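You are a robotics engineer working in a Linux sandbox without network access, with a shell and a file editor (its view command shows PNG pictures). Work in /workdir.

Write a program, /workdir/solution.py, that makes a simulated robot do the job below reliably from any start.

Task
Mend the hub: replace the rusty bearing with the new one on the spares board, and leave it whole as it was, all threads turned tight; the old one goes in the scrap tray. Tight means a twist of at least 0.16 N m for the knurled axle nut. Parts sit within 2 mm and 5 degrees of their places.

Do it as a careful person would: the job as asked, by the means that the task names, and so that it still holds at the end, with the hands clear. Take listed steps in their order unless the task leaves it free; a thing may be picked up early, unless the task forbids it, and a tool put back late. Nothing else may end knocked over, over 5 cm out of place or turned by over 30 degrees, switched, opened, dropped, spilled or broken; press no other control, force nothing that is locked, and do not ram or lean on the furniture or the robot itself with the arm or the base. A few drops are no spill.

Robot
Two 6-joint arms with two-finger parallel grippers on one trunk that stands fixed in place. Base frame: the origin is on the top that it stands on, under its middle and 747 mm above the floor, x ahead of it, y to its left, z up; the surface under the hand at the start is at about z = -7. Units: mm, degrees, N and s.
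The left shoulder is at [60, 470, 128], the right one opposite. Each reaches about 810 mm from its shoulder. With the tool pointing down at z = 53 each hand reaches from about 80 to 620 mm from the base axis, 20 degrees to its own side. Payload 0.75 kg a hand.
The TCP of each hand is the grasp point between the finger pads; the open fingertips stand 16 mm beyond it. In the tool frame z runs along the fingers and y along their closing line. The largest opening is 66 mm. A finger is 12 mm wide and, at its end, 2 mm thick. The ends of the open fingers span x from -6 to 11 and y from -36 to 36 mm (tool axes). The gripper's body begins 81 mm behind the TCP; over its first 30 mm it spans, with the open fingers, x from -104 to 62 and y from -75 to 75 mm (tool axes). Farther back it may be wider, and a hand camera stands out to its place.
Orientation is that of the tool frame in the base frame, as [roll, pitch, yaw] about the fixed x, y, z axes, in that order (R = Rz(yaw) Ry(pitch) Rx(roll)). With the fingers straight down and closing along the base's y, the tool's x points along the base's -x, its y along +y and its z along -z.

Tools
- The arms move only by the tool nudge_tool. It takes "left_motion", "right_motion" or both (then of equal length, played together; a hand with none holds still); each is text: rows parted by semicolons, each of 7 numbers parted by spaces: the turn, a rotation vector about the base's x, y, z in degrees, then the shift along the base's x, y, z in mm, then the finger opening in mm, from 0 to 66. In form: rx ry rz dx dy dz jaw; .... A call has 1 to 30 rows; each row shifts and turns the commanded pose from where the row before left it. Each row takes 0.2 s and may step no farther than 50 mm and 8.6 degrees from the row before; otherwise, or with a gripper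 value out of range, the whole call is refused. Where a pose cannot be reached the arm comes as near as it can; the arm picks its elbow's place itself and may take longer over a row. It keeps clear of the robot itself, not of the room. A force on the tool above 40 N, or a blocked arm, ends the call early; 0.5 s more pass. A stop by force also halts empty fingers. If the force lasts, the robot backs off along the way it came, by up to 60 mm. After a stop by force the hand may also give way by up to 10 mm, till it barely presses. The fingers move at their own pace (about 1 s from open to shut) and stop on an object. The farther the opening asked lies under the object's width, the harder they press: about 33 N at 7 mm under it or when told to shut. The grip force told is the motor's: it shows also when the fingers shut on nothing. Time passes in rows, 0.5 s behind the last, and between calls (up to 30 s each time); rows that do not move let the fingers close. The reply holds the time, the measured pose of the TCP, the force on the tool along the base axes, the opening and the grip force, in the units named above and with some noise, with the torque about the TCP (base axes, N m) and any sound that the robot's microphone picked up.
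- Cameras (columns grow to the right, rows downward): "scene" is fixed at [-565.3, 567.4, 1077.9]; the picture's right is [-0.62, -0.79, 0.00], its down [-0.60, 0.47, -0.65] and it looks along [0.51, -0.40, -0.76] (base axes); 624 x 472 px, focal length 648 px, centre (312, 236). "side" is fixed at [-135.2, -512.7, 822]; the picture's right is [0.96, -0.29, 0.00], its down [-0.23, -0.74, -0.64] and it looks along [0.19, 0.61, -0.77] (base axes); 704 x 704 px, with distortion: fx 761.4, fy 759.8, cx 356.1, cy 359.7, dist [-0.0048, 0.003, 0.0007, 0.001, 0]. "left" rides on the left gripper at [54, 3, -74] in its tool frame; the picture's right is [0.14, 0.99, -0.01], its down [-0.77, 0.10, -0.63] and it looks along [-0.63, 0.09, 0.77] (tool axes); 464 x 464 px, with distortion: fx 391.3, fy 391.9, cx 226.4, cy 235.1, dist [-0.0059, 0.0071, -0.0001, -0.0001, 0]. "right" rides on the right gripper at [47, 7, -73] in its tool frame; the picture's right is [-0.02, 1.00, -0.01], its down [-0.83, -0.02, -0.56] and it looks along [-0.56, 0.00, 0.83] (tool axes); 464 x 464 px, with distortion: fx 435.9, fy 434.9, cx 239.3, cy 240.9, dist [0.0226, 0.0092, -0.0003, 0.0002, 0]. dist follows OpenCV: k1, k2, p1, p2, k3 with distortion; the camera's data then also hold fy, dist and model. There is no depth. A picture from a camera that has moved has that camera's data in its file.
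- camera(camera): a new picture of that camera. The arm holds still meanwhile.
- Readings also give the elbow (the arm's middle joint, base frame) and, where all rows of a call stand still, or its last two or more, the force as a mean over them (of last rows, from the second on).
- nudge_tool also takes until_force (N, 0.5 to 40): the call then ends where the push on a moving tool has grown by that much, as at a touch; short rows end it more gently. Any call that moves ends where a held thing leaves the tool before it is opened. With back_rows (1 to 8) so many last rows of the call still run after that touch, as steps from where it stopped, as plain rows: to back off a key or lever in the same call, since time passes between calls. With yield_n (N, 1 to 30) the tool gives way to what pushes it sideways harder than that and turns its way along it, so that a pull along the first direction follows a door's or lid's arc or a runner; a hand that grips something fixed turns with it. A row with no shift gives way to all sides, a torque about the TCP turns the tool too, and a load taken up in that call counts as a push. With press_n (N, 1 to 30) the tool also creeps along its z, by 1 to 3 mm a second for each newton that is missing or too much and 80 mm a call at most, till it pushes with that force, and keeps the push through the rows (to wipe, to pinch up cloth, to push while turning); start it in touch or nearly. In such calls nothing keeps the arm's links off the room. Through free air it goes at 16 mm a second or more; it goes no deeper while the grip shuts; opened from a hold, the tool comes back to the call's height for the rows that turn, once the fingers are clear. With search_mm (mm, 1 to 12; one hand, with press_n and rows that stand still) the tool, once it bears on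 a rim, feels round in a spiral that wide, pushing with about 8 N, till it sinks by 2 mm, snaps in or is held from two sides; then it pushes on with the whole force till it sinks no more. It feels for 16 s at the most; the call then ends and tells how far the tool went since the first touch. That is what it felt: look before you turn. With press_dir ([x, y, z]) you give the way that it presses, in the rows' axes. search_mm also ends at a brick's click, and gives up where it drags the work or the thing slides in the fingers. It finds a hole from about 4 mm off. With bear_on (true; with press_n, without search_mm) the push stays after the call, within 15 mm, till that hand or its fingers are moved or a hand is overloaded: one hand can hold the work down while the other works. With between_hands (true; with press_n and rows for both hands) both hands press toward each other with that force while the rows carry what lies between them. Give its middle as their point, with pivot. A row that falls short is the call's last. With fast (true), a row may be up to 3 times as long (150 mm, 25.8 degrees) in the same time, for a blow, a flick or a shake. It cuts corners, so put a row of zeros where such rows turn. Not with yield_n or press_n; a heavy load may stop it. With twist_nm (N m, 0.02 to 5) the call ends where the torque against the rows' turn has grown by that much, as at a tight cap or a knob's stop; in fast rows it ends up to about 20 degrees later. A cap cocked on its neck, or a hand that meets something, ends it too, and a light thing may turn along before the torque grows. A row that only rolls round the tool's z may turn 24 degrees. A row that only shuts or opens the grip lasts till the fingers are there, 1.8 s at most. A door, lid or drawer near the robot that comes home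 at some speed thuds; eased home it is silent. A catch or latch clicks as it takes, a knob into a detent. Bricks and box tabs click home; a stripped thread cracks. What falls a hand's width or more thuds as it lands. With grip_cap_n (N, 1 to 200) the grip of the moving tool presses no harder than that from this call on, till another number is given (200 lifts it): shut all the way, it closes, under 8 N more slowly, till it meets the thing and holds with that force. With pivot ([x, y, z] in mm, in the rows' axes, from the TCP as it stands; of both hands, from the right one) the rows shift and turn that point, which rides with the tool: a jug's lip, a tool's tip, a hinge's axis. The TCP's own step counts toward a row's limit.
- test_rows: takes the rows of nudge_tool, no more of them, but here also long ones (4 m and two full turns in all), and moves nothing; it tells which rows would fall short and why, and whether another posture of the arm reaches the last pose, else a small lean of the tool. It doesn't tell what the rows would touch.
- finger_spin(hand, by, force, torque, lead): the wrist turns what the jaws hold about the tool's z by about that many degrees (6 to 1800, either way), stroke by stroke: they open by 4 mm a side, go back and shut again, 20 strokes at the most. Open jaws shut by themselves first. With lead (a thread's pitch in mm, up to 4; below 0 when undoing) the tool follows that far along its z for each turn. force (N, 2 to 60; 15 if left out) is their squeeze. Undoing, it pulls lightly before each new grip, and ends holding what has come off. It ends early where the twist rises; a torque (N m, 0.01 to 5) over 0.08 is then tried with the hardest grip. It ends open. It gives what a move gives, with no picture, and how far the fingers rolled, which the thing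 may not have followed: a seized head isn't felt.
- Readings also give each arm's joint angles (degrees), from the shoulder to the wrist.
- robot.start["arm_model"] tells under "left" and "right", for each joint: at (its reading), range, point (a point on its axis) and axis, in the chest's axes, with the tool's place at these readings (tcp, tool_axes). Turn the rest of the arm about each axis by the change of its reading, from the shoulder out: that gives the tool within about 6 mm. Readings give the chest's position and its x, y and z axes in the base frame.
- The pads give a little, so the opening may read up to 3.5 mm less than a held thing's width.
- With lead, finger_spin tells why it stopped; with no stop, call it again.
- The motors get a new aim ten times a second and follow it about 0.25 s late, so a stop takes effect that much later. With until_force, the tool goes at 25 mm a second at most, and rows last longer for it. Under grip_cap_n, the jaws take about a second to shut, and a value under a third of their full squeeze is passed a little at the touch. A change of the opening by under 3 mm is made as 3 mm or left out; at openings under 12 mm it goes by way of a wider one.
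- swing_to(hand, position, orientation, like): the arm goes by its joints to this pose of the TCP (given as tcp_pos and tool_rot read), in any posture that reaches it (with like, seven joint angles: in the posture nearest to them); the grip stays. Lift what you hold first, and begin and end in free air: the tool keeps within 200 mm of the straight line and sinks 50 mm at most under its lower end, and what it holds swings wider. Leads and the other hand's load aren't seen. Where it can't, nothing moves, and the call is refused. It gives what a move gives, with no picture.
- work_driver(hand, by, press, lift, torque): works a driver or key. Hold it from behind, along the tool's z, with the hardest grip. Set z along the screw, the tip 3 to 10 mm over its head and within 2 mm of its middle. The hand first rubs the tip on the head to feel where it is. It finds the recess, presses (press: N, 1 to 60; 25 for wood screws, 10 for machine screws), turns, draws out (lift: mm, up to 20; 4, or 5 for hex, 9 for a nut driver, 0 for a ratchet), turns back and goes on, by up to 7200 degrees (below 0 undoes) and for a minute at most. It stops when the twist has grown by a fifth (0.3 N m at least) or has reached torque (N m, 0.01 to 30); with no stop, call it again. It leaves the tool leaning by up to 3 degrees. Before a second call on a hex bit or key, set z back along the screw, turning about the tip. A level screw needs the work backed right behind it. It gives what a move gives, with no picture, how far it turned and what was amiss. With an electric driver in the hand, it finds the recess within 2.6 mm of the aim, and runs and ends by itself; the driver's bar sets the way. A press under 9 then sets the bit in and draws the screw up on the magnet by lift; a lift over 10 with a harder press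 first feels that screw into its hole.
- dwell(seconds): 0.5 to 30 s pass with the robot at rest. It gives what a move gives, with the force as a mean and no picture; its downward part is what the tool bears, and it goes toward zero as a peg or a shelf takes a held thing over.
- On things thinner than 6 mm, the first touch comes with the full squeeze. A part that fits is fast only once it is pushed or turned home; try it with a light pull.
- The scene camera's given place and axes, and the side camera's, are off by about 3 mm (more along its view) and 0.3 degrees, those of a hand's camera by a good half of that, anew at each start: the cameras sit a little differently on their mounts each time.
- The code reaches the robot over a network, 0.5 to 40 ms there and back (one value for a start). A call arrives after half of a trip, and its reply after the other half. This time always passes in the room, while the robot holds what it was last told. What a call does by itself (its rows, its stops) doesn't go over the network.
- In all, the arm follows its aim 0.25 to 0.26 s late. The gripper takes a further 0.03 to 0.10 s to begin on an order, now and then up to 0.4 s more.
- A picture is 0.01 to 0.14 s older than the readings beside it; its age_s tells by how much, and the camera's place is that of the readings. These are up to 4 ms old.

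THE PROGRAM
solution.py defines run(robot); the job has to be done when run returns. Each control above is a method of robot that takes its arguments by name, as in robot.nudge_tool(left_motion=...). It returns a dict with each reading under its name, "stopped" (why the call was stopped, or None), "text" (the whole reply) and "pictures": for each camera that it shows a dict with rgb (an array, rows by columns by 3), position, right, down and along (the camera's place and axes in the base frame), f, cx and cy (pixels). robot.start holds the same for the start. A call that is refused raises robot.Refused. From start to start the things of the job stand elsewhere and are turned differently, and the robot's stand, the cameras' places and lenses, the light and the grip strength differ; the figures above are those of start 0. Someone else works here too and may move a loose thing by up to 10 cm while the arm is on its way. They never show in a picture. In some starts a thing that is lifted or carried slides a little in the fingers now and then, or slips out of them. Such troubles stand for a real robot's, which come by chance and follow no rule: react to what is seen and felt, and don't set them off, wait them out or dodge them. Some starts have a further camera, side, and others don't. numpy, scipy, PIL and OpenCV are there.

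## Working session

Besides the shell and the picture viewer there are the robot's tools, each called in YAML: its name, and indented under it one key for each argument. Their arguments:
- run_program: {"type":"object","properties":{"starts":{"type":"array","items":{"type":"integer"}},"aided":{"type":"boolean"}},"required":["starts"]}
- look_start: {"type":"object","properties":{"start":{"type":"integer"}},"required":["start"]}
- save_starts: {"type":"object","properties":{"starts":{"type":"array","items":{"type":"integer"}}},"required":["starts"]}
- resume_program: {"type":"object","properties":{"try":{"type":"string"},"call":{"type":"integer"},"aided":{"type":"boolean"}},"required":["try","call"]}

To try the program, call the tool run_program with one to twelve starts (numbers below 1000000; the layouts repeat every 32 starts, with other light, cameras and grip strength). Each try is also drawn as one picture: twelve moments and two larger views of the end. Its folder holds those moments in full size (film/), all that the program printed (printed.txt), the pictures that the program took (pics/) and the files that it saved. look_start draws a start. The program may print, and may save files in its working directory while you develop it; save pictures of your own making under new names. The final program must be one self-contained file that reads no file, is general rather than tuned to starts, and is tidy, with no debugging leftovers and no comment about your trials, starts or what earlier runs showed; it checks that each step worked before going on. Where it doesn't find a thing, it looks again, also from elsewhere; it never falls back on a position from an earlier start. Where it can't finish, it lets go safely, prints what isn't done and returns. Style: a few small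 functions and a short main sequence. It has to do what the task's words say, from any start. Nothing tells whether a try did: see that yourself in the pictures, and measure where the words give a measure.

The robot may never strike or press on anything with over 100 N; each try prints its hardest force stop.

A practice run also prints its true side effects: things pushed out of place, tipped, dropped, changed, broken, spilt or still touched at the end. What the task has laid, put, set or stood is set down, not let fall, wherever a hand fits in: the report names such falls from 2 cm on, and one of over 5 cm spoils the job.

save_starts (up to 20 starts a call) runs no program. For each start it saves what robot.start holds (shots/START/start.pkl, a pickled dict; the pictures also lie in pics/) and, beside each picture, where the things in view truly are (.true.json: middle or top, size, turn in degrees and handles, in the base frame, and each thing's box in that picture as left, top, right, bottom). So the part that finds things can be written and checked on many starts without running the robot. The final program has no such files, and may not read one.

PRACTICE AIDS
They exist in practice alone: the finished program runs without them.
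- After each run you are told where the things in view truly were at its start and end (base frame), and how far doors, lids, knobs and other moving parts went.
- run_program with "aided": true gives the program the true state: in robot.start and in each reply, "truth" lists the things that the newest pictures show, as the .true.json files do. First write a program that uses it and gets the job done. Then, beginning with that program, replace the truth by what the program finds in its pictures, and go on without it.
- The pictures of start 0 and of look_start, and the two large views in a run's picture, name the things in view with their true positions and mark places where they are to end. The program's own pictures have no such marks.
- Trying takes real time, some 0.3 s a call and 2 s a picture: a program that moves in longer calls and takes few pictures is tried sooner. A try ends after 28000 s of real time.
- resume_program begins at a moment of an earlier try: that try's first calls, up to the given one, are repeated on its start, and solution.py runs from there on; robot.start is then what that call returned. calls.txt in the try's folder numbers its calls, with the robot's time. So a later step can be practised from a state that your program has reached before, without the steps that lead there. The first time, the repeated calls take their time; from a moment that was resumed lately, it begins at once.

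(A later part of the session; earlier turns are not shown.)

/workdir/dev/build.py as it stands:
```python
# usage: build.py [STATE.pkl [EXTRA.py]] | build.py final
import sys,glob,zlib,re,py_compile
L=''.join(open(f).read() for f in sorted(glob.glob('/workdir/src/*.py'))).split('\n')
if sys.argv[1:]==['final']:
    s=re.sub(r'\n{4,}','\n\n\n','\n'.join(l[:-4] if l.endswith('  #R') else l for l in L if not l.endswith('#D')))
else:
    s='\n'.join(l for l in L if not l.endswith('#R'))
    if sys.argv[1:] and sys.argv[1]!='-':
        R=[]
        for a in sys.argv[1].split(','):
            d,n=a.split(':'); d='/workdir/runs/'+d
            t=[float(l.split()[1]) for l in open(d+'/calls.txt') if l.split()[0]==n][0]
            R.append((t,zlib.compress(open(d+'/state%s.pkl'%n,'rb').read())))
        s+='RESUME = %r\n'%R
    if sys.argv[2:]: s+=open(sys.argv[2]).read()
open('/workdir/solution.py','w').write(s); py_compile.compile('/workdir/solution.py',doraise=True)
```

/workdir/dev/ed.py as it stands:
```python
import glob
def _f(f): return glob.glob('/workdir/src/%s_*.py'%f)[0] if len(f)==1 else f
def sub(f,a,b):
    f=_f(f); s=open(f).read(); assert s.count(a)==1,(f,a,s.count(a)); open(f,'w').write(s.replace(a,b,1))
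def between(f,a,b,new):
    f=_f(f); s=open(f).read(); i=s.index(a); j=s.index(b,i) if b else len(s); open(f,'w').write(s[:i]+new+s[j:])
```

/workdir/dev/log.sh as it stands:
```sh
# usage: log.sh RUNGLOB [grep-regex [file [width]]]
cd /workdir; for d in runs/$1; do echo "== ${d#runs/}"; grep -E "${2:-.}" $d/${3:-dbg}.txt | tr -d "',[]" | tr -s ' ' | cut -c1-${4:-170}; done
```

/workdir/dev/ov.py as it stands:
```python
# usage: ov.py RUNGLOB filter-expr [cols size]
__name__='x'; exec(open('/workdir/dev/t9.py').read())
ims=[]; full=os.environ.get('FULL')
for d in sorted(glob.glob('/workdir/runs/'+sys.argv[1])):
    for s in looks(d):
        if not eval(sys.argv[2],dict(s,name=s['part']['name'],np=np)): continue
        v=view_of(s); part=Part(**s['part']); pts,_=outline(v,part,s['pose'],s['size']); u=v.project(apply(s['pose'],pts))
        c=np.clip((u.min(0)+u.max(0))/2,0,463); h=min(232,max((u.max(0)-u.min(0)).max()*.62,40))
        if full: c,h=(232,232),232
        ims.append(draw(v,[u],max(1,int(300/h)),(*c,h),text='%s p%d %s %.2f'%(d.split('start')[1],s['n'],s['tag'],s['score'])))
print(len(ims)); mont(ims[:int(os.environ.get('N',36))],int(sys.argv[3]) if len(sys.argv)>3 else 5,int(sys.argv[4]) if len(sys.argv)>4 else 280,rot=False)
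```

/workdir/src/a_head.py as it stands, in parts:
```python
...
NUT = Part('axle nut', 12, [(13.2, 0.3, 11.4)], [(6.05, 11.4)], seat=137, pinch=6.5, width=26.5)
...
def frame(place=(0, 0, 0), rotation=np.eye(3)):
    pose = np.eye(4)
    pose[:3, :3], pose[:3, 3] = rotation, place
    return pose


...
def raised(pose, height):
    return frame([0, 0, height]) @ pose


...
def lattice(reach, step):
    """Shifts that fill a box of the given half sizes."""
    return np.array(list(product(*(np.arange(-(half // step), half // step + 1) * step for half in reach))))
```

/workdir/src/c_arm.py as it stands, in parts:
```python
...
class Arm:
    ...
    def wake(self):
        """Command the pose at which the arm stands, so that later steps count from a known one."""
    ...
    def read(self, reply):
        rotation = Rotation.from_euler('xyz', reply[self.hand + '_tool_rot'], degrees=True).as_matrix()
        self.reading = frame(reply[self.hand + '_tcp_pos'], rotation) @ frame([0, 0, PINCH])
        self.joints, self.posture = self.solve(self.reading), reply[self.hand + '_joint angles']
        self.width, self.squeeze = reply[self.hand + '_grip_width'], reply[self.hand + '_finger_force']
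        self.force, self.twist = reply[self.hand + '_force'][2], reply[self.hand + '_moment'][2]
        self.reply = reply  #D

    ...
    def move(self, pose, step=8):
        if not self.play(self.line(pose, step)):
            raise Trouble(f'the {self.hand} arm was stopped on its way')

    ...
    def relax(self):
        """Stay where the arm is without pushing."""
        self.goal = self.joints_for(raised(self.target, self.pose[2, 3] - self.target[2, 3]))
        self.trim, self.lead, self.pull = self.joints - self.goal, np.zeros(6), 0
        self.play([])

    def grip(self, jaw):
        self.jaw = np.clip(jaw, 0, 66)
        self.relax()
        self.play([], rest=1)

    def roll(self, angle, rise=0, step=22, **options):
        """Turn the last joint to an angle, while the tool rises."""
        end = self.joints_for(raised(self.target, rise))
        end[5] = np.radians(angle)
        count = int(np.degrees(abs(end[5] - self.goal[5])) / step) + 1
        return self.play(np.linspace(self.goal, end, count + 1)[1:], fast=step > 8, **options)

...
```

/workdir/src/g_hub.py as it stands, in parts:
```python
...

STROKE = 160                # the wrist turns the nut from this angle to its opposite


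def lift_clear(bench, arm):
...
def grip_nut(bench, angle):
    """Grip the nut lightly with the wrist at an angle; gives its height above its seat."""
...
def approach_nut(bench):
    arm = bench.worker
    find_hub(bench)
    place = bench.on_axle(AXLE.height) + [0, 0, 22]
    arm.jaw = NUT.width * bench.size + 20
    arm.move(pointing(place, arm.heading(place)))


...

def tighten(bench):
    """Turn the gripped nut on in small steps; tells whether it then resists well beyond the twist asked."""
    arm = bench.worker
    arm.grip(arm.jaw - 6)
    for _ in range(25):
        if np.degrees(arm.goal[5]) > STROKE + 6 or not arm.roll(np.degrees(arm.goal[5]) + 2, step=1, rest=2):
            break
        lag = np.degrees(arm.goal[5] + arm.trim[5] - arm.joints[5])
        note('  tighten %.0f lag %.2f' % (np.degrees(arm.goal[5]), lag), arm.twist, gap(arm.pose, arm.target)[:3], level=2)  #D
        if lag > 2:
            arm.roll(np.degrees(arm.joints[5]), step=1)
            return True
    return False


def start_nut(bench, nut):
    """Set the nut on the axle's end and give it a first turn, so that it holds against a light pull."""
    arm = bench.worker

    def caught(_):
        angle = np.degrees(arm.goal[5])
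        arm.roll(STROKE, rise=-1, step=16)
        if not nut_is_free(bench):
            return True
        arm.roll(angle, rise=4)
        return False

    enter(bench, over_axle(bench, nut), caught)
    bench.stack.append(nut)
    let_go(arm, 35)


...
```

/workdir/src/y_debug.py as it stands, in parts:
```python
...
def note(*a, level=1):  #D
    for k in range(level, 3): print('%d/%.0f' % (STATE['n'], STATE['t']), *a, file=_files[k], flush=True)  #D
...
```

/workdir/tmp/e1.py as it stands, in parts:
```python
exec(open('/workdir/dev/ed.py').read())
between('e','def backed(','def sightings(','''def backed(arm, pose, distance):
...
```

```bash
cd /workdir && bash dev/log.sh '034*' '.' all 150 | grep -vE 'travel|see (hub|loose)' | head -120
```

```text
== 034_start1
311/0 STEP mount new bearing (axle st 188 81 68 0) (bearing 188 81 48 0) (bearing 67 -260 9 0) (rusty b 193 251 5 0)
327/443 creep 1 10.8/6 8.0/7 5.6/5 3.4/6 2.9/6 1.1/8 0.8/10 0.7/16 aim -1.4 0.7 -0.11 trim 0.1 0.1 -0.1 0.1 0.1 -0.3
329/446 grasp new bearing 29.6 33.3 f -1.0 5.29 -0.75 6.75
330/446 see hand new bearing 74.98 -257.3 7.69 0.3 -0.2 0.93 scores 0.93 0.85 0.75 0.6 slid -0.31 1.53 -0.31 -0.2 0.24 0.12 free -0.28 1.54 -0.36 -0.2
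333/453 see hand new bearing 169.44 -50.55 50.19 -0.1 -0.1 0.88 scores 0.88 0.8 0.7 0.54 slid -0.01 0.01 0.1 -0.05 0.04 0.03 free -0.03 0.02 0.14 -0.0
341/462 creep 1 14.0/2 9.8/5 7.5/5 5.3/5 3.1/6 2.0/5 0.3/5 aim -0.3 0.81 -0.36 trim 0. -0. 0.1 -0.5 -0.1 0.4
353/473 creep 1 17.8/2 16.2/4 14.2/4 14.3/5 14.2/5 13.4/3 12.0/5 12.6/6 12.1/5 11.3/5 11.2/6 11.2/10 aim 7.7 0.55 0.53 trim 0.3 -0.1 0.1 -0.4 0.2 0.5
353/473 set new bearing 168.54 -51.4 -0.79
360/491 TROUBLE the new bearing is no longer where it was | mount:1339 slide_on:1108 over_axle:1076 fetch:963 pick_up:910
367/498 STEP mount new bearing (axle st 188 81 68 0) (bearing 188 81 48 0) (bearing 230 -108 1 0) (rusty b 193 251 5 0)
382/523 creep 1 11.8/5 7.5/5 5.7/6 4.1/6 2.7/5 1.8/6 1.7/7 1.7/10 aim -1.8 0.17 -0.24 trim -0.2 0. -0.1 1. 0.2 -1.3
384/524 grasp new bearing 29.3 33.0 f -0.6 4.6 0.09 7.61
385/524 see hand new bearing 234.86 -103.36 -0.88 0.4 0.1 0.9 scores 0.9 0.82 0.72 0.56 slid 0.03 0.67 -0.91 -0.24 0.21 0.14 free 0.08 0.68 -0.97 -0.2
388/529 see hand new bearing 167.52 -52.58 48.75 0.1 0.2 0.83 scores 0.83 0.75 0.65 0.5 slid -0.04 0.02 0.06 -0.06 -0.05 0.03 free -0.06 0.02 0.08 -0.
397/539 creep 1 14.7/6 9.5/5 6.2/6 4.2/4 2.2/4 2.0/5 2.0/6 0.1/5 aim -0.6 0.07 0.57 trim -0.5 -0.1 0.2 1.1 -0.3 -1.5
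408/549 creep 1 18.7/5 18.0/4 15.9/3 14.0/4 12.3/5 11.1/6 11.4/7 11.2/7 11.3/7 11.3/8 11.2/12 aim 8.4 0.73 1.06 trim 0.1 0.2 -0.4 0.2 0.2 -0.3
408/549 set new bearing 168.72 -50.88 -0.84
422/575 creep 1 10.6/4 6.1/4 3.7/4 2.0/4 1.8/4 0.0/3 aim 2.6 0.04 0. trim -0.1 0.1 -0.2 -0.1 -0.1 -0.4
424/577 grasp new bearing 29.3 32.7 f 0.3 0.49 0.15 7.18
425/577 see hand new bearing 165.12 -51.54 -1.56 0.2 0. 0.82 scores 0.82 0.74 0.64 0.64 slid -0.23 0.35 0.47 0.25 -0.1 0. free -0.25 0.35 0.51 0.3 -0.
430/586 see hand new bearing 190.28 86.52 154.44 0.1 -0.5 0.78 scores 0.78 0.7 0.61 0.46 slid 0.08 0. -0.03 -0.12 0.28 0. free 0.11 0. -0.06 -0.13 0.3
435/590 creep 1 3.8/3 1.7/2 1.6/3 0.9/1 -0.2/4 aim 0.9 -0.03 -0.48 trim -0.1 -0. 0.1 0.1 -0.1 -0.1
445/600 creep 1 8.5/5 8.2/5 8.0/4 7.5/4 7.2/4 5.2/4 3.2/4 2.1/5 2.0/5 0.3/4 aim 1.9 -0.33 -0.84 trim 0.3 -0.1 0.2 0. -0.1 -0. 
445/600 enter new bearing 0 left 0.3 -0.68 -0.59
453/609 creep 1 26.5/5 20.1/4 14.5/6 10.3/5 7.0/5 5.0/5 3.8/8 3.8/11 aim 1.0 -0.09 -0.19 trim 0.4 0. -0. 0.1 0.4 0.2
453/609 slid new bearing left 3.8 high 1.8
468/626 creep 1 19.0/5 12.5/5 8.7/5 5.4/5 3.5/4 2.3/5 1.9/5 1.9/5 0.2/5 aim 0.3 0.39 -0.57 trim -0.2 0.1 -0.1 0.2 -0.2 -0.3
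474/632 creep 1 9.0/4 8.3/4 6.5/5 5.0/4 4.2/6 4.1/9 aim 4.3 -0.66 0.15 trim -0.1 -0. 0.1 0.2 -0.3 -0.1
474/632 before press 1.1498706705381636
476/633 press -8 3.6 -8.3 9.0 -0.95 0.54 1.05
477/634 press -16 2.5 -6.0 14.9 -0.95 0.54 1.05
478/636 press -22 3.0 -9.4 22.0 -0.98 0.53 0.95
479/637 press -28 1.6 -5.7 20.8 -1.46 1.06 -1.23
480/638 press -14 1.2 -3.6 11.4 -1.36 1.16 -1.23
481/639 press 0 -1.7 5.2 -3.8 -1.66 2.34 -0.6 
493/650 creep 1 10.4/1 9.1/1 9.0/0 7.2/3 6.2/3 6.1/3 5.1/4 3.8/6 2.8/6 1.8/5 1.6/11 aim 2.0 -0.19 -0.54 trim -0.1 -0.2 0.2 0.1 -0.4 0.1
493/650 after press -1.3555641481526806
496/654 see axle new bearing 189.94 84.81 109.96 -0. 0. 0.75 lift 0.74 p14
496/654 mounted new bearing 0.735512134403379 (axle st 188 81 68 0) (bearing 188 81 48 0) (bearing 188 81 111 0) (rusty b 193 251 5 0)
496/654 STEP mount dust cap (axle st 188 81 68 0) (dust ca 328 192 3 0)
508/670 creep 1 10.4/5 7.6/5 5.1/5 3.5/5 3.0/5 0.9/4 -0.9/3 aim 1.1 -0.3 0.36 trim -0.2 0.1 -0.2 0.2 -0.3 -0.6
510/672 grasp dust cap 18.8 33.6 f 0.6 -0.43 0.3 7.76
511/672 see hand dust cap 329.74 195.66 -2.72 -0.4 -0.1 0.72 scores 0.72 0.65 0.48 0.44 slid -0.38 0.59 -0.09 -0.33 0.06 0. free 1.09 0.63 -2.2 -0.48 
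527/696 see hand dust cap 187.41 85.69 155.62 0.1 -0.2 0.7 scores 0.7 0.61 0.54 0.46 slid 0.24 -0.46 -0.06 -0.12 0.05 -0. free 0.12 -0.44 0.15 -0.05 0
530/699 creep 1 4.2/4 2.6/5 0.2/4 aim 2.4 0.21 0.18 trim 0.1 0. -0.1 0.1 -0.1 -0.1
540/708 creep 1 11.1/3 9.3/5 7.6/4 7.6/4 6.7/3 5.3/3 5.2/5 4.0/5 2.3/4 0.1/5 aim 3.4 -0.35 -0.3 trim 0.1 -0.1 0.2 0.3 -0.4 -0.2
540/708 enter dust cap 0 left 0.1 -0.16 -0.4 
550/719 creep 1 17.0/5 12.8/5 9.1/5 4.8/4 3.4/5 1.7/5 1.0/10 1.0/10 1.0/9 1.0/12 aim -1.3 -0.19 -0.39 trim 0.3 0.1 -0.1 0.2 0.2 -0.2
550/719 slid dust cap left 1.0 high -1.0
555/724 see axle dust cap 190.33 84.86 118.51 -0. -0. 0.7 lift -0.3 p26
555/724 mounted dust cap -0.29923085833941343 (axle st 188 81 68 0) (dust ca 189 82 122 0)
555/724 STEP mount axle nut (axle st 188 81 68 0) (knurled 74 152 2 0)
567/738 creep 1 12.9/4 8.6/5 5.3/5 3.4/4 1.5/4 1.2/5 -0.2/4 aim 1.0 0.06 0.3 trim 0. -0. 0. 0.1 -0.3 0.1
569/740 grasp axle nut 23.5 33.0 f 0.5 -0.98 0.77 5.4 
570/740 see hand axle nut 74.6 158.49 4.09 -0.3 -0.6 0.66 scores 0.66 0.58 0.39 0.46 slid 0.55 -0.35 2.79 -0.21 0.47 0. free -0.18 -0.26 4.01 -0.28 -0
575/749 see hand axle nut 188.28 86.38 154.53 -0.1 -0.6 0.57 scores 0.57 0.49 0.29 0.42 slid -0.22 0.21 0.48 -0.11 0.19 0. free -0.29 0.23 0.67 -0.13 
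580/754 creep 1 4.2/2 3.4/4 1.5/4 0.4/4 -2.6/-1 aim 0.1 -0.39 0.77 trim 0.4 0.2 -0.2 -0. 0.1 0.3
583/756 creep 1 7.5/1 7.3/6 6.4/11 aim 8.1 -0.82 0.82 trim 0.4 0.2 -0.2 0.1 -0.3 0.2
583/756 enter axle nut 0 left 6.4 1.01 -0.52
589/764 creep -1 4.1/6 4.0/9 3.8/10 3.4/11 3.2/15 aim -2.7 -0.94 1.13 trim 0.3 -0. 0.1 0.2 -0.4 0.2
589/764 pull left 3.2
598/780 see axle axle nut 188.41 84.46 141.57 -0. -0. 0.62 lift 10.31 p33
606/788 creep 1 19.7/4 15.2/5 10.8/5 6.5/4 4.6/5 3.2/5 1.3/2 0.0/4 aim 2.4 0.16 0.39 trim 0.5 0.4 -0.5 -0.4 0.1 0.6
608/790 nut 10.3 188.35 84.49 0.97 1.15 4.49 24.6 18.8 (axle st 188 81 68 0) (knurled 188 81 143 0)
613/800 see axle axle nut 188.02 84.22 139.72 -0. 0. 0.63 lift 8.45 p34
616/803 creep 1 6.1/4 0.7/4 -2.1/0 aim 0.9 -0.96 0.83 trim 0.2 0.4 -0.6 0. 0.3 0.1
618/805 nut 8.5 187.95 84.21 0.6 1.38 4.35 24.9 18.8 (axle st 188 81 68 0) (knurled 188 81 142 0)
623/816 see axle axle nut 188.33 84.47 136.88 -0. 0. 0.61 lift 5.62 p35
626/819 creep 1 4.3/0 4.3/2 -2.1/-4 aim 2.1 0.33 1.61 trim 0.2 0.5 -0.6 0. 0.3 -0.2
628/821 nut 5.6 188.27 84.47 1.71 1.29 4.28 24.9 19.0 (axle st 188 81 68 0) (knurled 188 81 140 0)
633/832 see axle axle nut 188.11 84.44 135.56 0. 0. 0.63 lift 4.3 p36
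636/835 creep 1 5.1/4 1.6/3 -3.6/1 aim 0.6 -0.98 1.23 trim 0.2 0.5 -0.6 0.1 0.4 -0.3
638/836 nut 4.3 188.04 84.46 0.88 1.23 2.91 24.9 20.8 (axle st 188 81 68 0) (knurled 188 81 139 0)
644/855 see axle axle nut 188.06 84.62 133.8 -0. 0. 0.62 lift 2.53 p37
647/858 creep 1 5.3/3 1.9/1 -2.3/4 aim -0.5 -0.06 0.39 trim 0.1 0.5 -0.7 0.1 0.4 -0.1
649/860 nut 2.5 188.03 84.64 0.93 1.21 3.36 24.6 21.8 (axle st 188 81 68 0) (knurled 188 81 137 0)
655/878 see axle axle nut 188.21 84.52 133.35 -0. 0. 0.61 lift 2.09 p38
657/880 creep 1 4.6/4 -0.3/0 aim 0.4 0.34 1.03 trim -0. 0.2 -0.3 0.2 0.1 -0.5
659/882 nut 2.1 188.17 84.55 1.28 1.4 6.19 24.1 18.3 (axle st 188 82 68 0) (knurled 188 82 136 0)
660/889 ! left stopped in row 24 (left hand): the torque grew by the amount asked; the commanded pose is now the measured one 189.44 84.27 139.22 0.4 
663/893 tighten -4 lag 2.20 0.11 0.32 -0.44 -0.12
669/900 see axle axle nut 190.2 85.23 132.63 -0. 0. 0.83 lift 1.37 p39
669/900 nut end 1.3675417299810988
671/901 see axle axle nut 190.07 85.51 132.63 -0. 0. 0.82 lift 1.36 p40
671/901 mounted axle nut 1.3632142206452045 (axle st 188 82 68 0) (knurled 188 82 135 0)
678/909 END (axle st 188 82 68 0) (bearing 188 82 48 0) (hub she 188 81 79 0) (bearing 188 81 111 0) (dust ca 188 82 122 0) (knurled 188 82 135 0) (ru
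```

```bash
cd /workdir && cat > tmp/x2.py <<'EOF'
def tq(bench):
    arm=bench.worker
    def T(): return [(t['name'][:4],t.get('turn',t.get('turned',t.get('yaw'))),round(t['centre'][2],2)) for t in TRUTH['now'] if t['name'] in('axle stand','knurled axle nut')]
    approach_nut(bench); note([t for t in TRUTH['now'] if 'nut' in t['name']])
    for d in (3,-3,3):
        arm.roll(np.degrees(arm.goal[5])+d,step=1,rest=3); note('free',d,'lag %.2f'%np.degrees(arm.goal[5]+arm.trim[5]-arm.joints[5]),arm.twist)
    grip_nut(bench,0); arm.grip(arm.jaw-6)
    def go(d):
        arm.roll(np.degrees(arm.goal[5])+d,step=1,rest=3); lag=np.degrees(arm.goal[5]+arm.trim[5]-arm.joints[5])
        note('q %.2f lag %.2f'%(np.degrees(arm.joints[5]),lag),arm.twist,arm.squeeze,T()); return lag
    for k in range(16):
        if go(0.7)>5: break
    arm.relax()
    for k in range(14): go(-0.7)
    for k in range(8): go(-4)
    for k in range(16):
        if go(3)>4: break
    arm.grip(arm.width+20); arm.move(raised(arm.target,40))
def experiment(bench, steps):
    r=bench.robot.dwell(seconds=0.5)
    for a in bench.arms: a.read(r); a.jaw=66; a.wake()
    bench.stack.append(NUT); bench.loose.pop(NUT)
    return [(tq,)]
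EOF
python3 dev/build.py 034_start1:555 tmp/x2.py
```

```text
(no output)
```

resume_program:
  try: "034_start1"
  call: 671
  aided: true

```text
start 1: the program ran to its end; ended at 1038 s after 90 calls; force stops 0; side effects: none; picture: runs/035_start1/film.png
truly, at the start (base frame, mm): axle stand middle [188.0, 82.0, 68.0], turned -145.0 degrees; hub shell middle [188.0, 82.0, 79.0], turned -145.0 degrees; bearing middle [67.0, -260.0, 9.0], turned 52.0 degrees; dust cap middle [188.0, 82.0, 122.0], turned -145.0 degrees; knurled axle nut middle [188.0, 82.0, 136.0], turned 67.0 degrees; rusty bearing middle [188.0, 82.0, 111.0], turned -145.0 degrees; scrap tray top [180.0, 251.0, 0.0], turned 84.0 degrees; hub leaflet middle [397.0, -95.0, 129.0], turned -89.0 degrees; scrap tray middle [180.0, 251.0, 7.0], turned -96.0 degrees; orange t-shirt middle [525.0, 384.0, 29.0], its own corners (two of the hem, then the upper outer ends) [[532.0, 470.0, -2.0], [531.0, 391.0, -2.0], [417.0, 363.0, -3.0], [611.0, 421.0, -3.0]], the middle of its top edge [475.0, 304.0, -2.0], 21% lying open; spares board middle [37.0, -245.0, 1.0], turned -66.0 degrees
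truly, at the end (base frame, mm): axle stand middle [188.0, 82.0, 68.0], turned -145.0 degrees; hub shell middle [188.0, 82.0, 79.0], turned -140.0 degrees; bearing middle [188.0, 82.0, 111.0], turned 132.0 degrees; dust cap middle [188.0, 82.0, 122.0], turned -134.0 degrees; knurled axle nut middle [188.0, 82.0, 135.0], turned -83.0 degrees; rusty bearing middle [193.0, 251.0, 5.0], turned -145.0 degrees; scrap tray top [180.0, 250.0, 0.0], turned 84.0 degrees; orange t-shirt middle [525.0, 384.0, 29.0], its own corners (two of the hem, then the upper outer ends) [[532.0, 470.0, -2.0], [531.0, 391.0, -2.0], [417.0, 363.0, -3.0], [611.0, 421.0, -3.0]], the middle of its top edge [475.0, 304.0, -2.0], 21% lying open; scrap tray middle [180.0, 250.0, 7.0], turned -96.0 degrees; hub leaflet middle [411.0, -97.0, 129.0], turned -92.0 degrees
The hub is mended, and the rusty bearing is in the scrap tray.
```

```bash
cd /workdir && bash dev/log.sh '035*' '.' dbg 250
```

```text
== 035_start1
558/904 STEP tq (axle st 188 82 68 0)
561/907 {name: knurled axle nut centre: 188.0 82.0 135.0 size: 26.0 25.0 12.0 yaw: -65.0 tilt: 0 foot_top_z: 129.0 141.0}
562/909 free 3 lag 0.14 0.02
563/912 free -3 lag 0.13 -0.01
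564/914 free 3 lag -0.02 0.02
581/931 q -0.78 lag 0.90 0.13 31.5 (axle -145.0 68.0) (knur -65.0 135.0)
582/932 q -0.37 lag 1.20 0.14 32.2 (axle -145.0 68.0) (knur -66.0 135.0)
583/934 q 0.65 lag 0.88 0.16 32.2 (axle -145.0 68.0) (knur -67.0 135.0)
584/936 q 1.06 lag 1.17 0.11 31.6 (axle -145.0 68.0) (knur -67.0 135.0)
585/937 q 1.77 lag 1.16 0.2 31.6 (axle -145.0 68.0) (knur -68.0 135.0)
586/939 q 2.30 lag 1.32 0.23 32.2 (axle -145.0 68.0) (knur -68.0 135.0)
587/940 q 2.91 lag 1.41 0.22 31.5 (axle -145.0 68.0) (knur -69.0 135.0)
588/942 q 3.63 lag 1.40 0.21 32.0 (axle -145.0 68.0) (knur -70.0 135.0)
589/943 q 4.24 lag 1.49 0.25 32.2 (axle -145.0 68.0) (knur -70.0 135.0)
590/945 q 5.15 lag 1.28 0.25 32.7 (axle -145.0 68.0) (knur -71.0 135.0)
591/946 q 5.66 lag 1.47 0.23 31.9 (axle -145.0 68.0) (knur -72.0 135.0)
592/948 q 6.48 lag 1.35 0.24 32.2 (axle -145.0 68.0) (knur -72.0 135.0)
593/949 q 7.11 lag 1.42 0.26 32.4 (axle -145.0 68.0) (knur -73.0 135.0)
594/951 q 7.73 lag 1.49 0.26 31.9 (axle -145.0 68.0) (knur -74.0 135.0)
595/952 q 8.55 lag 1.38 0.27 31.6 (axle -145.0 68.0) (knur -75.0 135.0)
596/954 q 8.95 lag 1.67 0.32 32.2 (axle -145.0 68.0) (knur -75.0 135.0)
598/956 q 8.33 lag -0.08 -0.02 31.6 (axle -145.0 68.0) (knur -75.0 135.0)
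599/958 q 7.72 lag -0.17 -0.08 32.1 (axle -145.0 68.0) (knur -75.0 135.0)
600/959 q 7.22 lag -0.37 -0.08 31.3 (axle -145.0 68.0) (knur -75.0 135.0)
601/961 q 6.99 lag -0.83 -0.13 31.6 (axle -145.0 68.0) (knur -75.0 135.0)
602/962 q 6.00 lag -0.55 -0.13 31.1 (axle -145.0 68.0) (knur -75.0 135.0)
603/964 q 5.67 lag -0.92 -0.21 31.3 (axle -145.0 68.0) (knur -75.0 135.0)
604/965 q 5.15 lag -1.10 -0.16 31.1 (axle -145.0 68.0) (knur -75.0 135.0)
605/967 q 4.86 lag -1.51 -0.19 31.4 (axle -145.0 68.0) (knur -75.0 135.0)
606/968 q 4.18 lag -1.52 -0.22 31.2 (axle -145.0 68.0) (knur -75.0 135.0)
607/970 q 3.86 lag -1.91 -0.25 30.9 (axle -145.0 68.0) (knur -75.0 135.0)
608/971 q 2.87 lag -1.61 -0.27 30.7 (axle -145.0 68.0) (knur -75.0 135.0)
609/973 q 2.23 lag -1.68 -0.28 30.9 (axle -145.0 68.0) (knur -74.0 135.0)
610/974 q 1.52 lag -1.67 -0.32 30.9 (axle -145.0 68.0) (knur -73.0 135.0)
611/976 q 0.71 lag -1.55 -0.26 30.4 (axle -145.0 68.0) (knur -73.0 135.0)
612/978 q -3.81 lag -1.04 -0.2 31.1 (axle -145.0 68.0) (knur -68.0 135.0)
613/980 q -8.08 lag -0.76 -0.11 31.1 (axle -145.0 68.0) (knur -64.0 135.0)
614/983 q -12.42 lag -0.42 -0.05 31.3 (axle -145.0 68.0) (knur -60.0 135.0)
615/985 q -16.63 lag -0.22 -0.02 31.0 (axle -145.0 68.0) (knur -56.0 135.0)
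616/987 q -20.62 lag -0.23 -0.03 31.1 (axle -145.0 68.0) (knur -52.0 135.0)
617/989 q -24.55 lag -0.30 0.0 30.6 (axle -145.0 68.0) (knur -48.0 135.0)
618/992 q -28.86 lag 0.02 0.01 31.4 (axle -145.0 68.0) (knur -43.0 135.0)
619/994 q -32.56 lag -0.29 -0.03 30.9 (axle -145.0 68.0) (knur -40.0 135.0)
620/996 q -30.18 lag 0.34 0.04 31.6 (axle -145.0 68.0) (knur -42.0 135.0)
621/998 q -27.20 lag 0.35 0.01 30.5 (axle -145.0 68.0) (knur -45.0 135.0)
622/1000 q -24.34 lag 0.50 0.02 30.3 (axle -145.0 68.0) (knur -48.0 135.0)
623/1002 q -21.03 lag 0.18 0.05 31.0 (axle -145.0 68.0) (knur -51.0 135.0)
624/1004 q -18.15 lag 0.31 0.03 31.1 (axle -145.0 68.0) (knur -54.0 135.0)
625/1006 q -15.06 lag 0.22 0.05 30.9 (axle -145.0 68.0) (knur -57.0 135.0)
626/1008 q -12.32 lag 0.47 0.06 30.9 (axle -145.0 68.0) (knur -60.0 135.0)
627/1010 q -9.84 lag 0.99 0.17 31.0 (axle -145.0 68.0) (knur -62.0 135.0)
628/1012 q -6.65 lag 0.80 0.13 30.9 (axle -145.0 68.0) (knur -65.0 135.0)
629/1014 q -4.11 lag 1.27 0.19 31.2 (axle -145.0 68.0) (knur -68.0 135.0)
630/1016 q -1.03 lag 1.19 0.23 31.0 (axle -145.0 68.0) (knur -71.0 135.0)
631/1018 q 1.72 lag 1.43 0.31 30.5 (axle -145.0 68.0) (knur -73.0 135.0)
632/1020 q 4.59 lag 1.56 0.24 30.8 (axle -145.0 68.0) (knur -76.0 135.0)
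633/1022 q 7.53 lag 1.62 0.28 31.1 (axle -145.0 68.0) (knur -78.0 135.0)
634/1024 q 10.32 lag 1.84 0.31 31.4 (axle -145.0 68.0) (knur -81.0 135.0)
635/1026 q 13.15 lag 2.01 0.29 31.3 (axle -145.0 68.0) (knur -83.0 135.0)
645/1038 END (axle st 188 82 68 0) (hub she 188 82 79 0) (bearing 188 82 111 0) (dust ca 188 82 122 0) (knurled 188 82 135 0) (rusty b 193 251 5 0)
```

```bash
cd /workdir && python3 - <<'EOF'
exec(open('/workdir/dev/ed.py').read())
between('g','def tighten(','def start_nut(','''def tighten(arm):
    """Turn the gripped nut on in small steps; tells whether several of them needed more than the twist asked."""
    arm.grip(0)
    excess = 0
    for angle in np.arange(np.degrees(arm.goal[5]) + 2, STROKE + 8, 2)[:25]:
        arm.roll(angle, step=1, rest=2)
        excess = max(excess + arm.twist - TIGHT, 0)
        note('  tighten %.0f lag %.2f' % (angle, np.degrees(arm.goal[5] + arm.trim[5] - arm.joints[5])), arm.twist, [t['yaw'] for t in TRUTH['now'] if 'axle' in t['name']], level=2)  #D
        if excess > 0.3:
            return True
    return False


''')
sub('g','tighten(bench)','tighten(arm)')
sub('g','''STROKE = 160                # the wrist turns the nut from this angle to its opposite
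''','''STROKE = 160                # the wrist turns the nut from this angle to its opposite
TIGHT = 0.16                # N m
''')
EOF
bash dev/log.sh '034*' '^5[12][0-9]/' all 150; bash dev/log.sh '034*' 'see hub' all 150 | awk '{print $1,$6,$7,$8,$11}' | tr '\n' ';'; FULL=1 python3 dev/ov.py '034*' 'tag=="hub" and 17<n<26' 3 460
```

```text
== 034_start1
510/672 grasp dust cap 18.8 33.6 f 0.6 -0.43 0.3 7.76
511/672 see hand dust cap 329.74 195.66 -2.72 -0.4 -0.1 0.72 scores 0.72 0.65 0.48 0.44 slid -0.38 0.59 -0.09 -0.33 0.06 0. free 1.09 0.63 -2.2 -0.48 
512/674 travel left 233.89 103.55 200.8 -66. 20. 71. 1. 88. 5. room 22 ends 22 11
514/677 see hub hub shell 188.51 98.97 51.7 0.3 -0.1 0.03 p18
514/677 travel left 256.04 156.51 289. -60. 15. 61. 1. 103. 12. room 44 ends 44 7
516/680 see hub hub shell 191.12 85.21 51.88 -0.1 0.2 0.6 p19
516/680 travel left 234.91 104.4 200.8 -66. 20. 71. 1. 88. 5. room 44 ends 44 7
518/682 see hub hub shell 185.55 102.27 51.87 0.1 0.1 0.0 p20
518/682 travel left 330.2 409.9 318. -14. -3. 75. 0. 107. -2. room 44 ends 44 19
521/687 travel left 251.49 130.13 239. -62. 17. 67. 1. 94. 9. room 46 ends 46 17
523/692 see hub hub shell 191.23 84.95 52.05 -0.1 0.2 0.6 p23
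523/692 travel left 234.96 104.13 200.8 -66. 20. 71. 1. 88. 5. room 44 ends 44 4
525/694 see hub hub shell 190.8 85.41 52.04 -0.1 -0.3 0.62 p24
527/696 see hand dust cap 187.41 85.69 155.62 0.1 -0.2 0.7 scores 0.7 0.61 0.54 0.46 slid 0.24 -0.46 -0.06 -0.12 0.05 -0. free 0.12 -0.44 0.15 -0.05 0
==    ;428/584 190.68 85.14 51.94 0.62;458/615 189.79 84.54 52.17 0.62;496/654 189.89 84.84 52.12 0.61;514/677 188.51 98.97 51.7 0.03;516/680 191.12 85.21 51.88 0.6;518/682 185.55 102.27 51.87 0.0;523/692 191.23 84.95 52.05 0.6;525/694 190.8 85.41 52.04 0.62;555/724 190.03 84.76 51.89 0.57;573/747 190.52 85.43 51.96 0.57;595/775 189.83 84.65 51.98 0.55;598/780 188.88 84.85 52.48 0.53;613/800 188.55 84.57 52.45 0.51;623/816 188.93 84.67 51.86 0.52;633/832 188.62 84.6 51.89 0.51;644/855 188.58 84.86 51.91 0.52;655/878 188.79 84.78 51.95 0.52;669/900 189.93 84.74 52.08 0.58;671/901 189.87 84.98 52.06 0.59;5
```

View /workdir/tmp/m.png

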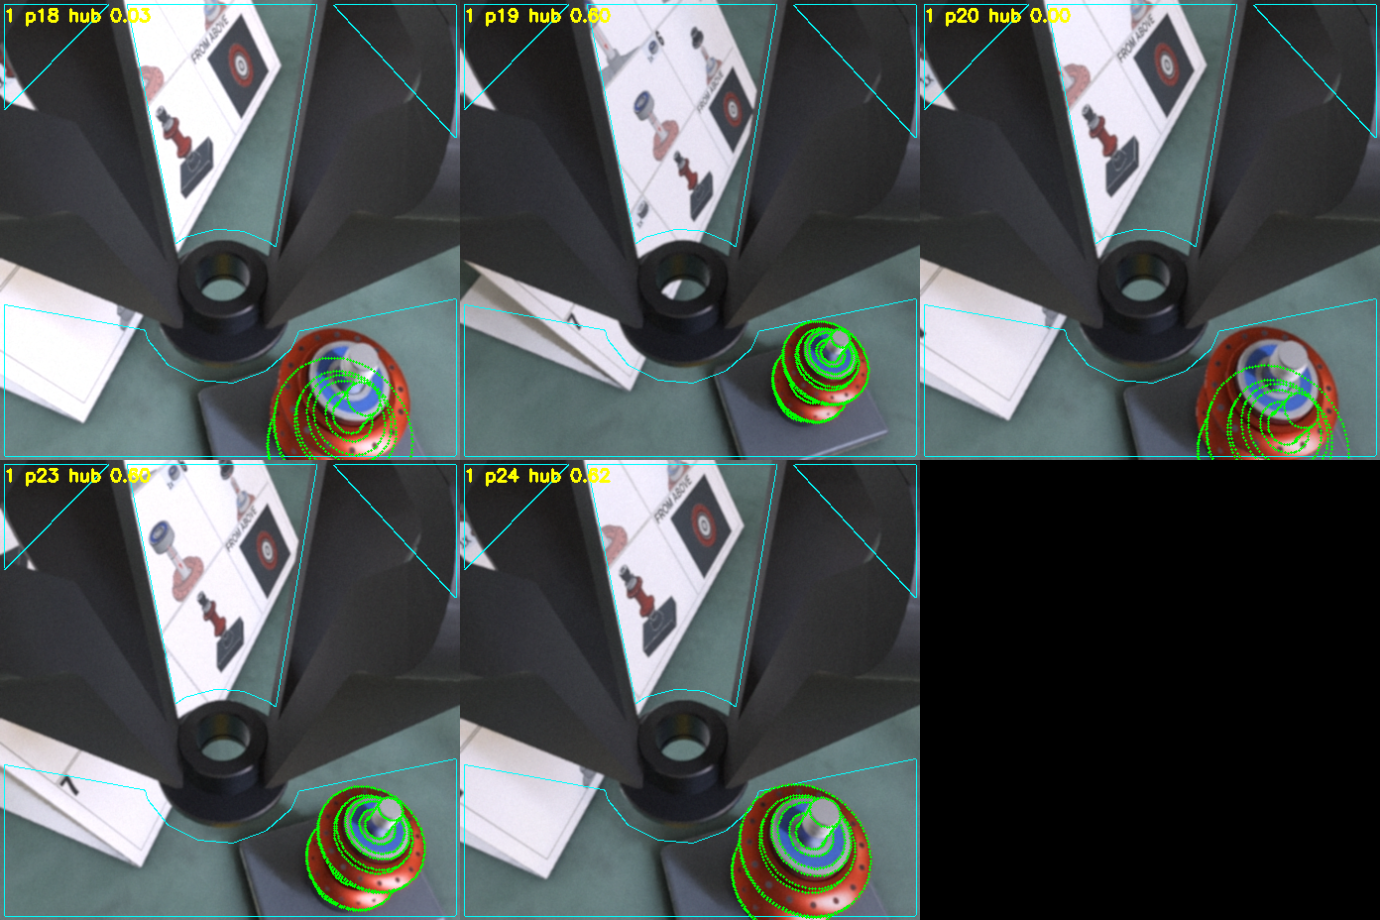

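```bash
cd /workdir && python3 - <<'EOF'
exec(open('/workdir/dev/ed.py').read())
between('b','    shifts = lattice((reach, reach, 0), step)','    return frame(close[','''    shifts, peaks = lattice((reach, reach, 0), step), [np.zeros(3)]
    for measure in (match, colour_match) if part.colour else (match,):
        rough = measure(view, part, pose, size, shifts)
        for _ in range(3):
            peaks.append(shifts[rough.argmax()])
            rough[norm(shifts - peaks[-1], axis=1) < 5 * step] = -1
    close = np.reshape([peak + lattice((3, 3, 0), 0.375) * step + deeper * (sight + peak) / norm(sight + peak)
                        for peak in np.unique(peaks, axis=0)], (-1, 3))
''')
EOF
python3 dev/build.py 031_start6:223
```

```text
(no output)
```

resume_program:
  try: "031_start6"
  call: 223
  aided: true

```text
start 6: the program ran to its end; ended at 958 s after 501 calls; force stops 0; side effects: none; picture: runs/036_start6/film.png
truly, at the start (base frame, mm): axle stand middle [178.0, -79.0, 79.0], turned -111.0 degrees; hub shell middle [178.0, -79.0, 92.0], turned -111.0 degrees; bearing middle [199.0, -321.0, 13.0], turned 72.0 degrees; dust cap middle [178.0, -79.0, 140.0], turned -111.0 degrees; knurled axle nut middle [178.0, -79.0, 157.0], turned 128.0 degrees; rusty bearing middle [178.0, -79.0, 127.0], turned -111.0 degrees; scrap tray top [118.0, 199.0, 3.0], turned 58.0 degrees; orange t-shirt middle [438.0, 413.0, 32.0], its own corners (two of the hem, then the upper outer ends) [[417.0, 497.0, 1.0], [441.0, 421.0, 1.0], [342.0, 359.0, 1.0], [508.0, 475.0, 1.0]], the middle of its top edge [415.0, 322.0, 2.0], 21% lying open; spares board middle [185.0, -297.0, 3.0], turned -113.0 degrees
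truly, at the end (base frame, mm): axle stand middle [178.0, -78.0, 79.0], turned -111.0 degrees; hub shell middle [178.0, -78.0, 92.0], turned -99.0 degrees; bearing middle [178.0, -78.0, 127.0], turned 100.0 degrees; dust cap middle [178.0, -78.0, 140.0], turned -109.0 degrees; knurled axle nut middle [178.0, -78.0, 154.0], turned -101.0 degrees; rusty bearing middle [108.0, 210.0, 9.0], turned -113.0 degrees; scrap tray top [118.0, 199.0, 3.0], turned 58.0 degrees; orange t-shirt middle [438.0, 413.0, 32.0], its own corners (two of the hem, then the upper outer ends) [[417.0, 497.0, 1.0], [441.0, 421.0, 1.0], [342.0, 359.0, 1.0], [508.0, 475.0, 1.0]], the middle of its top edge [415.0, 322.0, 2.0], 21% lying open; spares board middle [185.0, -297.0, 3.0], turned -113.0 degrees; scrap tray middle [118.0, 199.0, 10.0], turned -122.0 degrees
The hub is mended, and the rusty bearing is in the scrap tray.
```

```bash
cd /workdir && bash dev/log.sh '036*' 'STEP|TROUB|pull|grasp|enter|slid [a-z]|press|tighten|mounted|!|helper|END|nut end' all 130 | head -120
```

```text
== 036_start6
223/0 STEP remove rusty bearing (axle st 178 -79 79 0) (bearing 199 -321 13 0) (rusty b 178 -78 128 0)
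228/304 helper sees 3.21 0.26 0.31 -80.39 22.93 117.64 -3.19 -30.48 1.52
231/310 helper holds 30.3 -0.36 0.39 -0.08 (axle st 178 -79 79 0)
248/332 grasp rusty bearing 33.3 33.1 f 2.2 1.03 0.29 7.03
251/334 pull 3 0.83 0.72 -1.13 -0.28 0.37 -0.87 -0.1 -4.1 -17.4 -9.5 1.2 -4.1 0.2 33.3
253/336 pull 6 0.72 0.82 -1.73 -0.45 0.9 -0.92 0.2 -4.9 -17.2 -17.3 1.9 -4.8 0.7 33.3
255/338 pull 9 0.64 0.74 -1.88 -0.27 1.02 -0.66 0.6 -4.5 -14.3 -18.4 1.6 -6.5 5.4 33.3
257/340 pull 12 0.85 0.93 -2.19 -0.55 2.16 -0.88 1.3 -4.4 -14.1 -20.5 1.2 -6.9 9.9 33.3
259/342 pull 15 0.85 1.02 -2.49 -0.7 2.49 -1.27 2.2 -4.0 -15.1 -26.1 1.6 -4.1 14.8 33.3
261/343 pull 18 0.89 1.11 -2.51 -1.01 3.11 -3.27 5.0 -4.1 -12.3 -26.2 0.7 -6.7 18.0 33.3
263/345 pull 21 3.71 3.8 2.55 -1.04 4.13 -5.1 12.6 3.0 1.0 -10.0 1.4 -5.1 19.6 29.6
264/346 ! right stopped in row 1 (right hand): the held thing left the tool; the commanded pose is now the measured one 191.83 -65
272/357 ! left "left hand out of reach approached as far as the arm can: row 8 (row 8: the arm cant take that pose from this postu
272/357 TROUBLE the left arm was stopped on its way | remove:1332 scrap:979 set_down:923 travel:613 rest:633 travel:628
279/368 STEP remove rusty bearing (axle st 178 -78 79 0) (bearing 178 -78 57 0) (bearing 199 -321 13 0) (rusty b 178 -78 129 2)
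284/381 helper sees 3.28 0.88 0.51 -80.38 22.79 118.09 -3.15 -31.05 1.7 
287/387 helper holds 28.9 -0.22 -0.54 1.18 (axle st 178 -78 79 0)
303/408 grasp rusty bearing 32.9 33.1 f -0.3 -0.08 0.57 7.19
306/411 pull 3 0.39 -0.4 -0.73 -0.25 -0.54 0.95 -0.1 -0.3 0.1 -7.8 1.0 -2.5 0.1 32.9
308/413 pull 6 0.49 -0.4 -1.23 -0.32 -0.56 0.93 0.3 -2.3 -5.9 -17.3 0.7 -5.1 2.9 32.9
310/414 pull 9 0.34 -0.34 -1.64 -0.44 -0.43 1.31 0.3 -1.1 -1.8 -18.4 0.1 -6.4 6.2 32.9
312/416 pull 12 0.34 -0.48 -1.83 -0.2 -0.24 1.09 1.1 -2.1 -4.6 -25.7 2.5 -10.3 10.5 32.9
314/418 pull 15 0.26 -0.37 -2.35 -0.34 0.08 1.14 1.3 0.2 3.6 -22.2 0.4 -7.8 15.2 32.9
316/420 pull 18 0.33 -0.29 -1.43 -0.48 0.11 0.5 3.7 -1.3 -5.1 -30.3 3.1 -10.6 17.8 32.9
318/422 pull 21 0.35 -0.31 -1.94 -0.53 0.12 0.56 3.9 1.0 3.6 -25.5 3.1 -11.3 22.3 32.9
320/424 pull 24 0.32 -0.35 -2.37 -1.33 1.76 -3.35 8.2 -0.8 2.1 -28.4 2.4 -8.6 25.3 32.9
322/426 TROUBLE the rusty bearing sticks on the axle | remove:1331 take_off:1068 lift_clear:999
334/445 STEP remove rusty bearing (axle st 178 -78 79 0) (bearing 178 -78 57 0) (bearing 199 -321 13 0) (rusty b 178 -78 130 2)
339/458 helper sees 3.18 -0.12 0.39 -80.13 22.98 118.31 -2.6 -31.55 1.34
342/464 helper holds 28.9 -0.19 -0.28 2.06 (axle st 178 -78 79 0)
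358/485 grasp rusty bearing 32.9 32.8 f 0.0 0.21 0.26 7.19
361/488 pull 3 0.39 0.06 -0.24 -0.27 -0.15 0.72 0.6 -1.1 -8.3 -9.1 1.2 -3.5 0.0 32.9
363/489 pull 6 0.37 0.08 -0.93 -0.66 0.02 1.6 -0.2 -1.5 -2.3 -9.8 1.9 -9.2 1.5 32.9
365/491 pull 9 0.38 0.29 4.64 -0.71 0.26 1.61 6.2 -0.7 0.2 -8.1 2.4 -11.3 4.2 32.9
367/493 pull 12 0.42 0.28 4.31 -0.67 1.38 0.49 7.8 -0.3 -3.2 -13.2 1.7 -12.1 7.8 32.9
420/567 grasp rusty bearing 33.3 32.5 f 0.0 0.5 0.1 6.63
446/598 STEP mount new bearing (axle st 178 -78 79 0) (bearing 199 -321 13 0) (rusty b 108 210 9 0)
460/625 grasp new bearing 32.6 33.0 f -0.1 -0.47 0.44 7.76
483/651 enter new bearing 0 left -0.6 -0.17 0.36
490/659 slid new bearing left 5.0 high 3.0
511/681 before press 0.9795468531480367
513/683 press -8 -0.2 -1.2 5.0 0.23 -0.29 0.98
514/684 press -16 -0.1 -2.4 13.7 0.09 -0.19 0.81
515/686 press -22 1.3 2.0 18.8 -0.28 -0.57 -1.67
516/687 press -28 2.4 0.8 22.4 -0.21 -0.55 -1.66
517/688 press -14 2.7 6.6 13.9 -0.25 -0.59 -1.69
518/689 press 0 -0.9 -5.8 -3.5 0.05 -0.66 -1.34
533/703 after press -1.6183234643847868
536/707 mounted new bearing 0.24734602907069814 (axle st 178 -78 79 0) (bearing 178 -78 128 0) (rusty b 108 210 9 0)
536/707 STEP mount dust cap (axle st 178 -78 79 0) (dust ca 336 -124 7 0)
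550/725 grasp dust cap 20.4 32.8 f -0.3 -1.54 -0.2 9.39
571/748 enter dust cap 0 left -0.7 0.14 -0.38
580/758 slid dust cap left 2.4 high 0.4
585/764 mounted dust cap -1.8852485537744315 (axle st 178 -78 79 0) (dust ca 178 -78 140 0)
585/764 STEP mount axle nut (axle st 178 -78 79 0) (knurled 68 -156 6 0)
599/781 grasp axle nut 27.4 33.3 f 0.1 -1.35 0.51 6.62
613/796 enter axle nut 0 left 7.8 0.37 0.08
618/802 pull left 3.9
703/932 ! right stopped in row 10 (right hand): the torque grew by the amount asked; the commanded pose is now the measured one 18
706/935 tighten 103 lag 2.21 0.11 -111.0 -96.0
707/937 tighten 105 lag 3.24 0.24 -111.0 -97.0
708/938 tighten 107 lag 3.26 0.28 -111.0 -99.0
709/940 tighten 109 lag 3.16 0.35 -111.0 -101.0
714/948 nut end 0.5178582291129032
716/950 mounted axle nut 0.3292690500443882 (axle st 178 -78 79 0) (knurled 178 -78 154 0)
723/958 END (axle st 178 -78 79 0) (hub she 178 -78 92 0) (bearing 178 -78 127 0) (dust ca 178 -78 140 0) (knurled 178 -78 154 0) 
```

```bash
cd /workdir && bash dev/log.sh '036*' '^(24[0-9]|26[3-9]|27[0-9]|30[0-4]|32[0-9]|33[0-4]|35[5-9]|36[7-9]|37[0-9])/' all 230 | grep -v 'pull '; python3 dev/ov.py '036*' 'tag=="hand" and name=="rusty bearing"' 3 440
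```

```text
== 036_start6
246/330 creep 1 31.4/5 20.4/5 14.0/5 10.1/5 6.5/6 2.9/5 1.5/5 0.9/4 0.8/5 0.3/6 aim 2.8 0.08 0.91 trim 0.4 -1. 1.4 0.2 -0.4 -0. 
248/332 grasp rusty bearing 33.3 33.1 f 2.2 1.03 0.29 7.03
249/332 see hand rusty bearing 185.44 -79.57 124.05 -0.3 0. 0.76 scores 0.76 0.67 0.57 0.36 slid -0.53 -0.17 -0.61 0.21 -0.06 0. free -0.57 -0.19 -0.59 0.31 -0.2 0. p4
264/346 ! right stopped in row 1 (right hand): the held thing left the tool; the commanded pose is now the measured one 191.83 -65.38 156.81 2.1 6.3 0.8
267/349 creep -1 4.0/7 0.9/3 0.1/3 aim 8.2 1.86 0.91 trim 0.3 0.3 -0.5 -0.7 0.2 0.5
271/355 travel left 330. 409.9 318.2 -14. -4. 76. 3. 108. -4. room 21 ends 32 26
272/357 ! left "left hand out of reach approached as far as the arm can: row 8 (row 8: the arm cant take that pose from this posture; short by 7.0 mm and 1.0 degrees)" 279.12 44.57 183.09 0.2 -1.7 -9.5
272/357 TROUBLE the left arm was stopped on its way | remove:1332 scrap:979 set_down:923 travel:613 rest:633 travel:628
276/360 travel left 330. 409.9 318.2 -14. -4. 76. 3. 108. -4. room 24 ends 41 25
277/366 travel right 176.89 -102.19 204.14 76. 17. 75. -2. 86. 4. room 41 ends 43 5
279/368 see hub hub shell 184.96 -79.3 58.59 -0.2 0. 0.65 p5
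279/368 see axle rusty bearing 184.62 -79.26 124.84 -0. -0. 0.58 lift 1.43 p5
279/368 STEP remove rusty bearing (axle st 178 -78 79 0) (bearing 178 -78 57 0) (bearing 199 -321 13 0) (rusty b 178 -78 129 2)
279/368 travel right 176.77 -101.77 204.14 76. 17. 75. -2. 86. 4. room 46 ends 46 3
301/406 creep 1 34.0/4 23.9/6 16.0/5 10.1/5 6.2/5 5.0/5 3.4/6 1.5/6 0.1/4 aim 1.3 -0.37 0.16 trim 0.2 0.1 -0.2 0.2 0.2 -0.1
303/408 grasp rusty bearing 32.9 33.1 f -0.3 -0.08 0.57 7.19
304/408 see hand rusty bearing 185.27 -78.98 125.41 -1.3 -0.7 0.76 scores 0.76 0.68 0.59 0.32 slid -0.45 -0.45 -1.97 0.66 -1.17 0. free -0.47 -0.47 -2. 0.83 -1.31 0. p10
322/426 creep -1 36.9/16 aim 30.9 -0. -0. trim 0.3 0.1 -0.2 -0.8 0.3 0.6
322/426 TROUBLE the rusty bearing sticks on the axle | remove:1331 take_off:1068 lift_clear:999
331/437 travel left 330. 409.9 318.2 -14. -4. 76. 3. 108. -4. room 27 ends 31 26
332/443 travel right 176.64 -101.88 204.14 76. 17. 75. -2. 86. 4. room 46 ends 46 5
334/445 see hub hub shell 184.77 -79.33 58.68 -0.2 0.2 0.63 p11
334/445 see axle rusty bearing 184.64 -79.18 125.97 -0. -0. 0.62 lift 2.57 p11
334/445 STEP remove rusty bearing (axle st 178 -78 79 0) (bearing 178 -78 57 0) (bearing 199 -321 13 0) (rusty b 178 -78 130 2)
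334/445 travel right 176.44 -101.57 204.14 76. 17. 75. -2. 86. 4. room 46 ends 46 3
356/483 creep 1 32.4/6 24.0/6 15.9/6 10.9/6 6.9/5 5.1/5 3.5/5 1.8/6 0.2/5 aim 0.7 0.01 -0.09 trim 0.3 -0.2 0.3 0. -0.1 0. 
358/485 grasp rusty bearing 32.9 32.8 f 0.0 0.21 0.26 7.19
359/485 see hand rusty bearing 184.97 -79.17 126.71 -1.1 -0.7 0.76 scores 0.76 0.68 0.58 0.43 slid 0.02 -0.17 -3.33 0.46 -1.12 0. free 0.08 -0.16 -3.61 0.45 -1.29 0. p16
378/504 creep -1 27.0/9 21.3/8 16.5/7 11.6/9 6.5/7 3.8/8 2.1/8 1.5/8 1.2/7 -1.1/4 aim -1.8 -0.67 -0.21 trim 0.2 -0.3 0.4 0.2 -0.5 0.2
6
```

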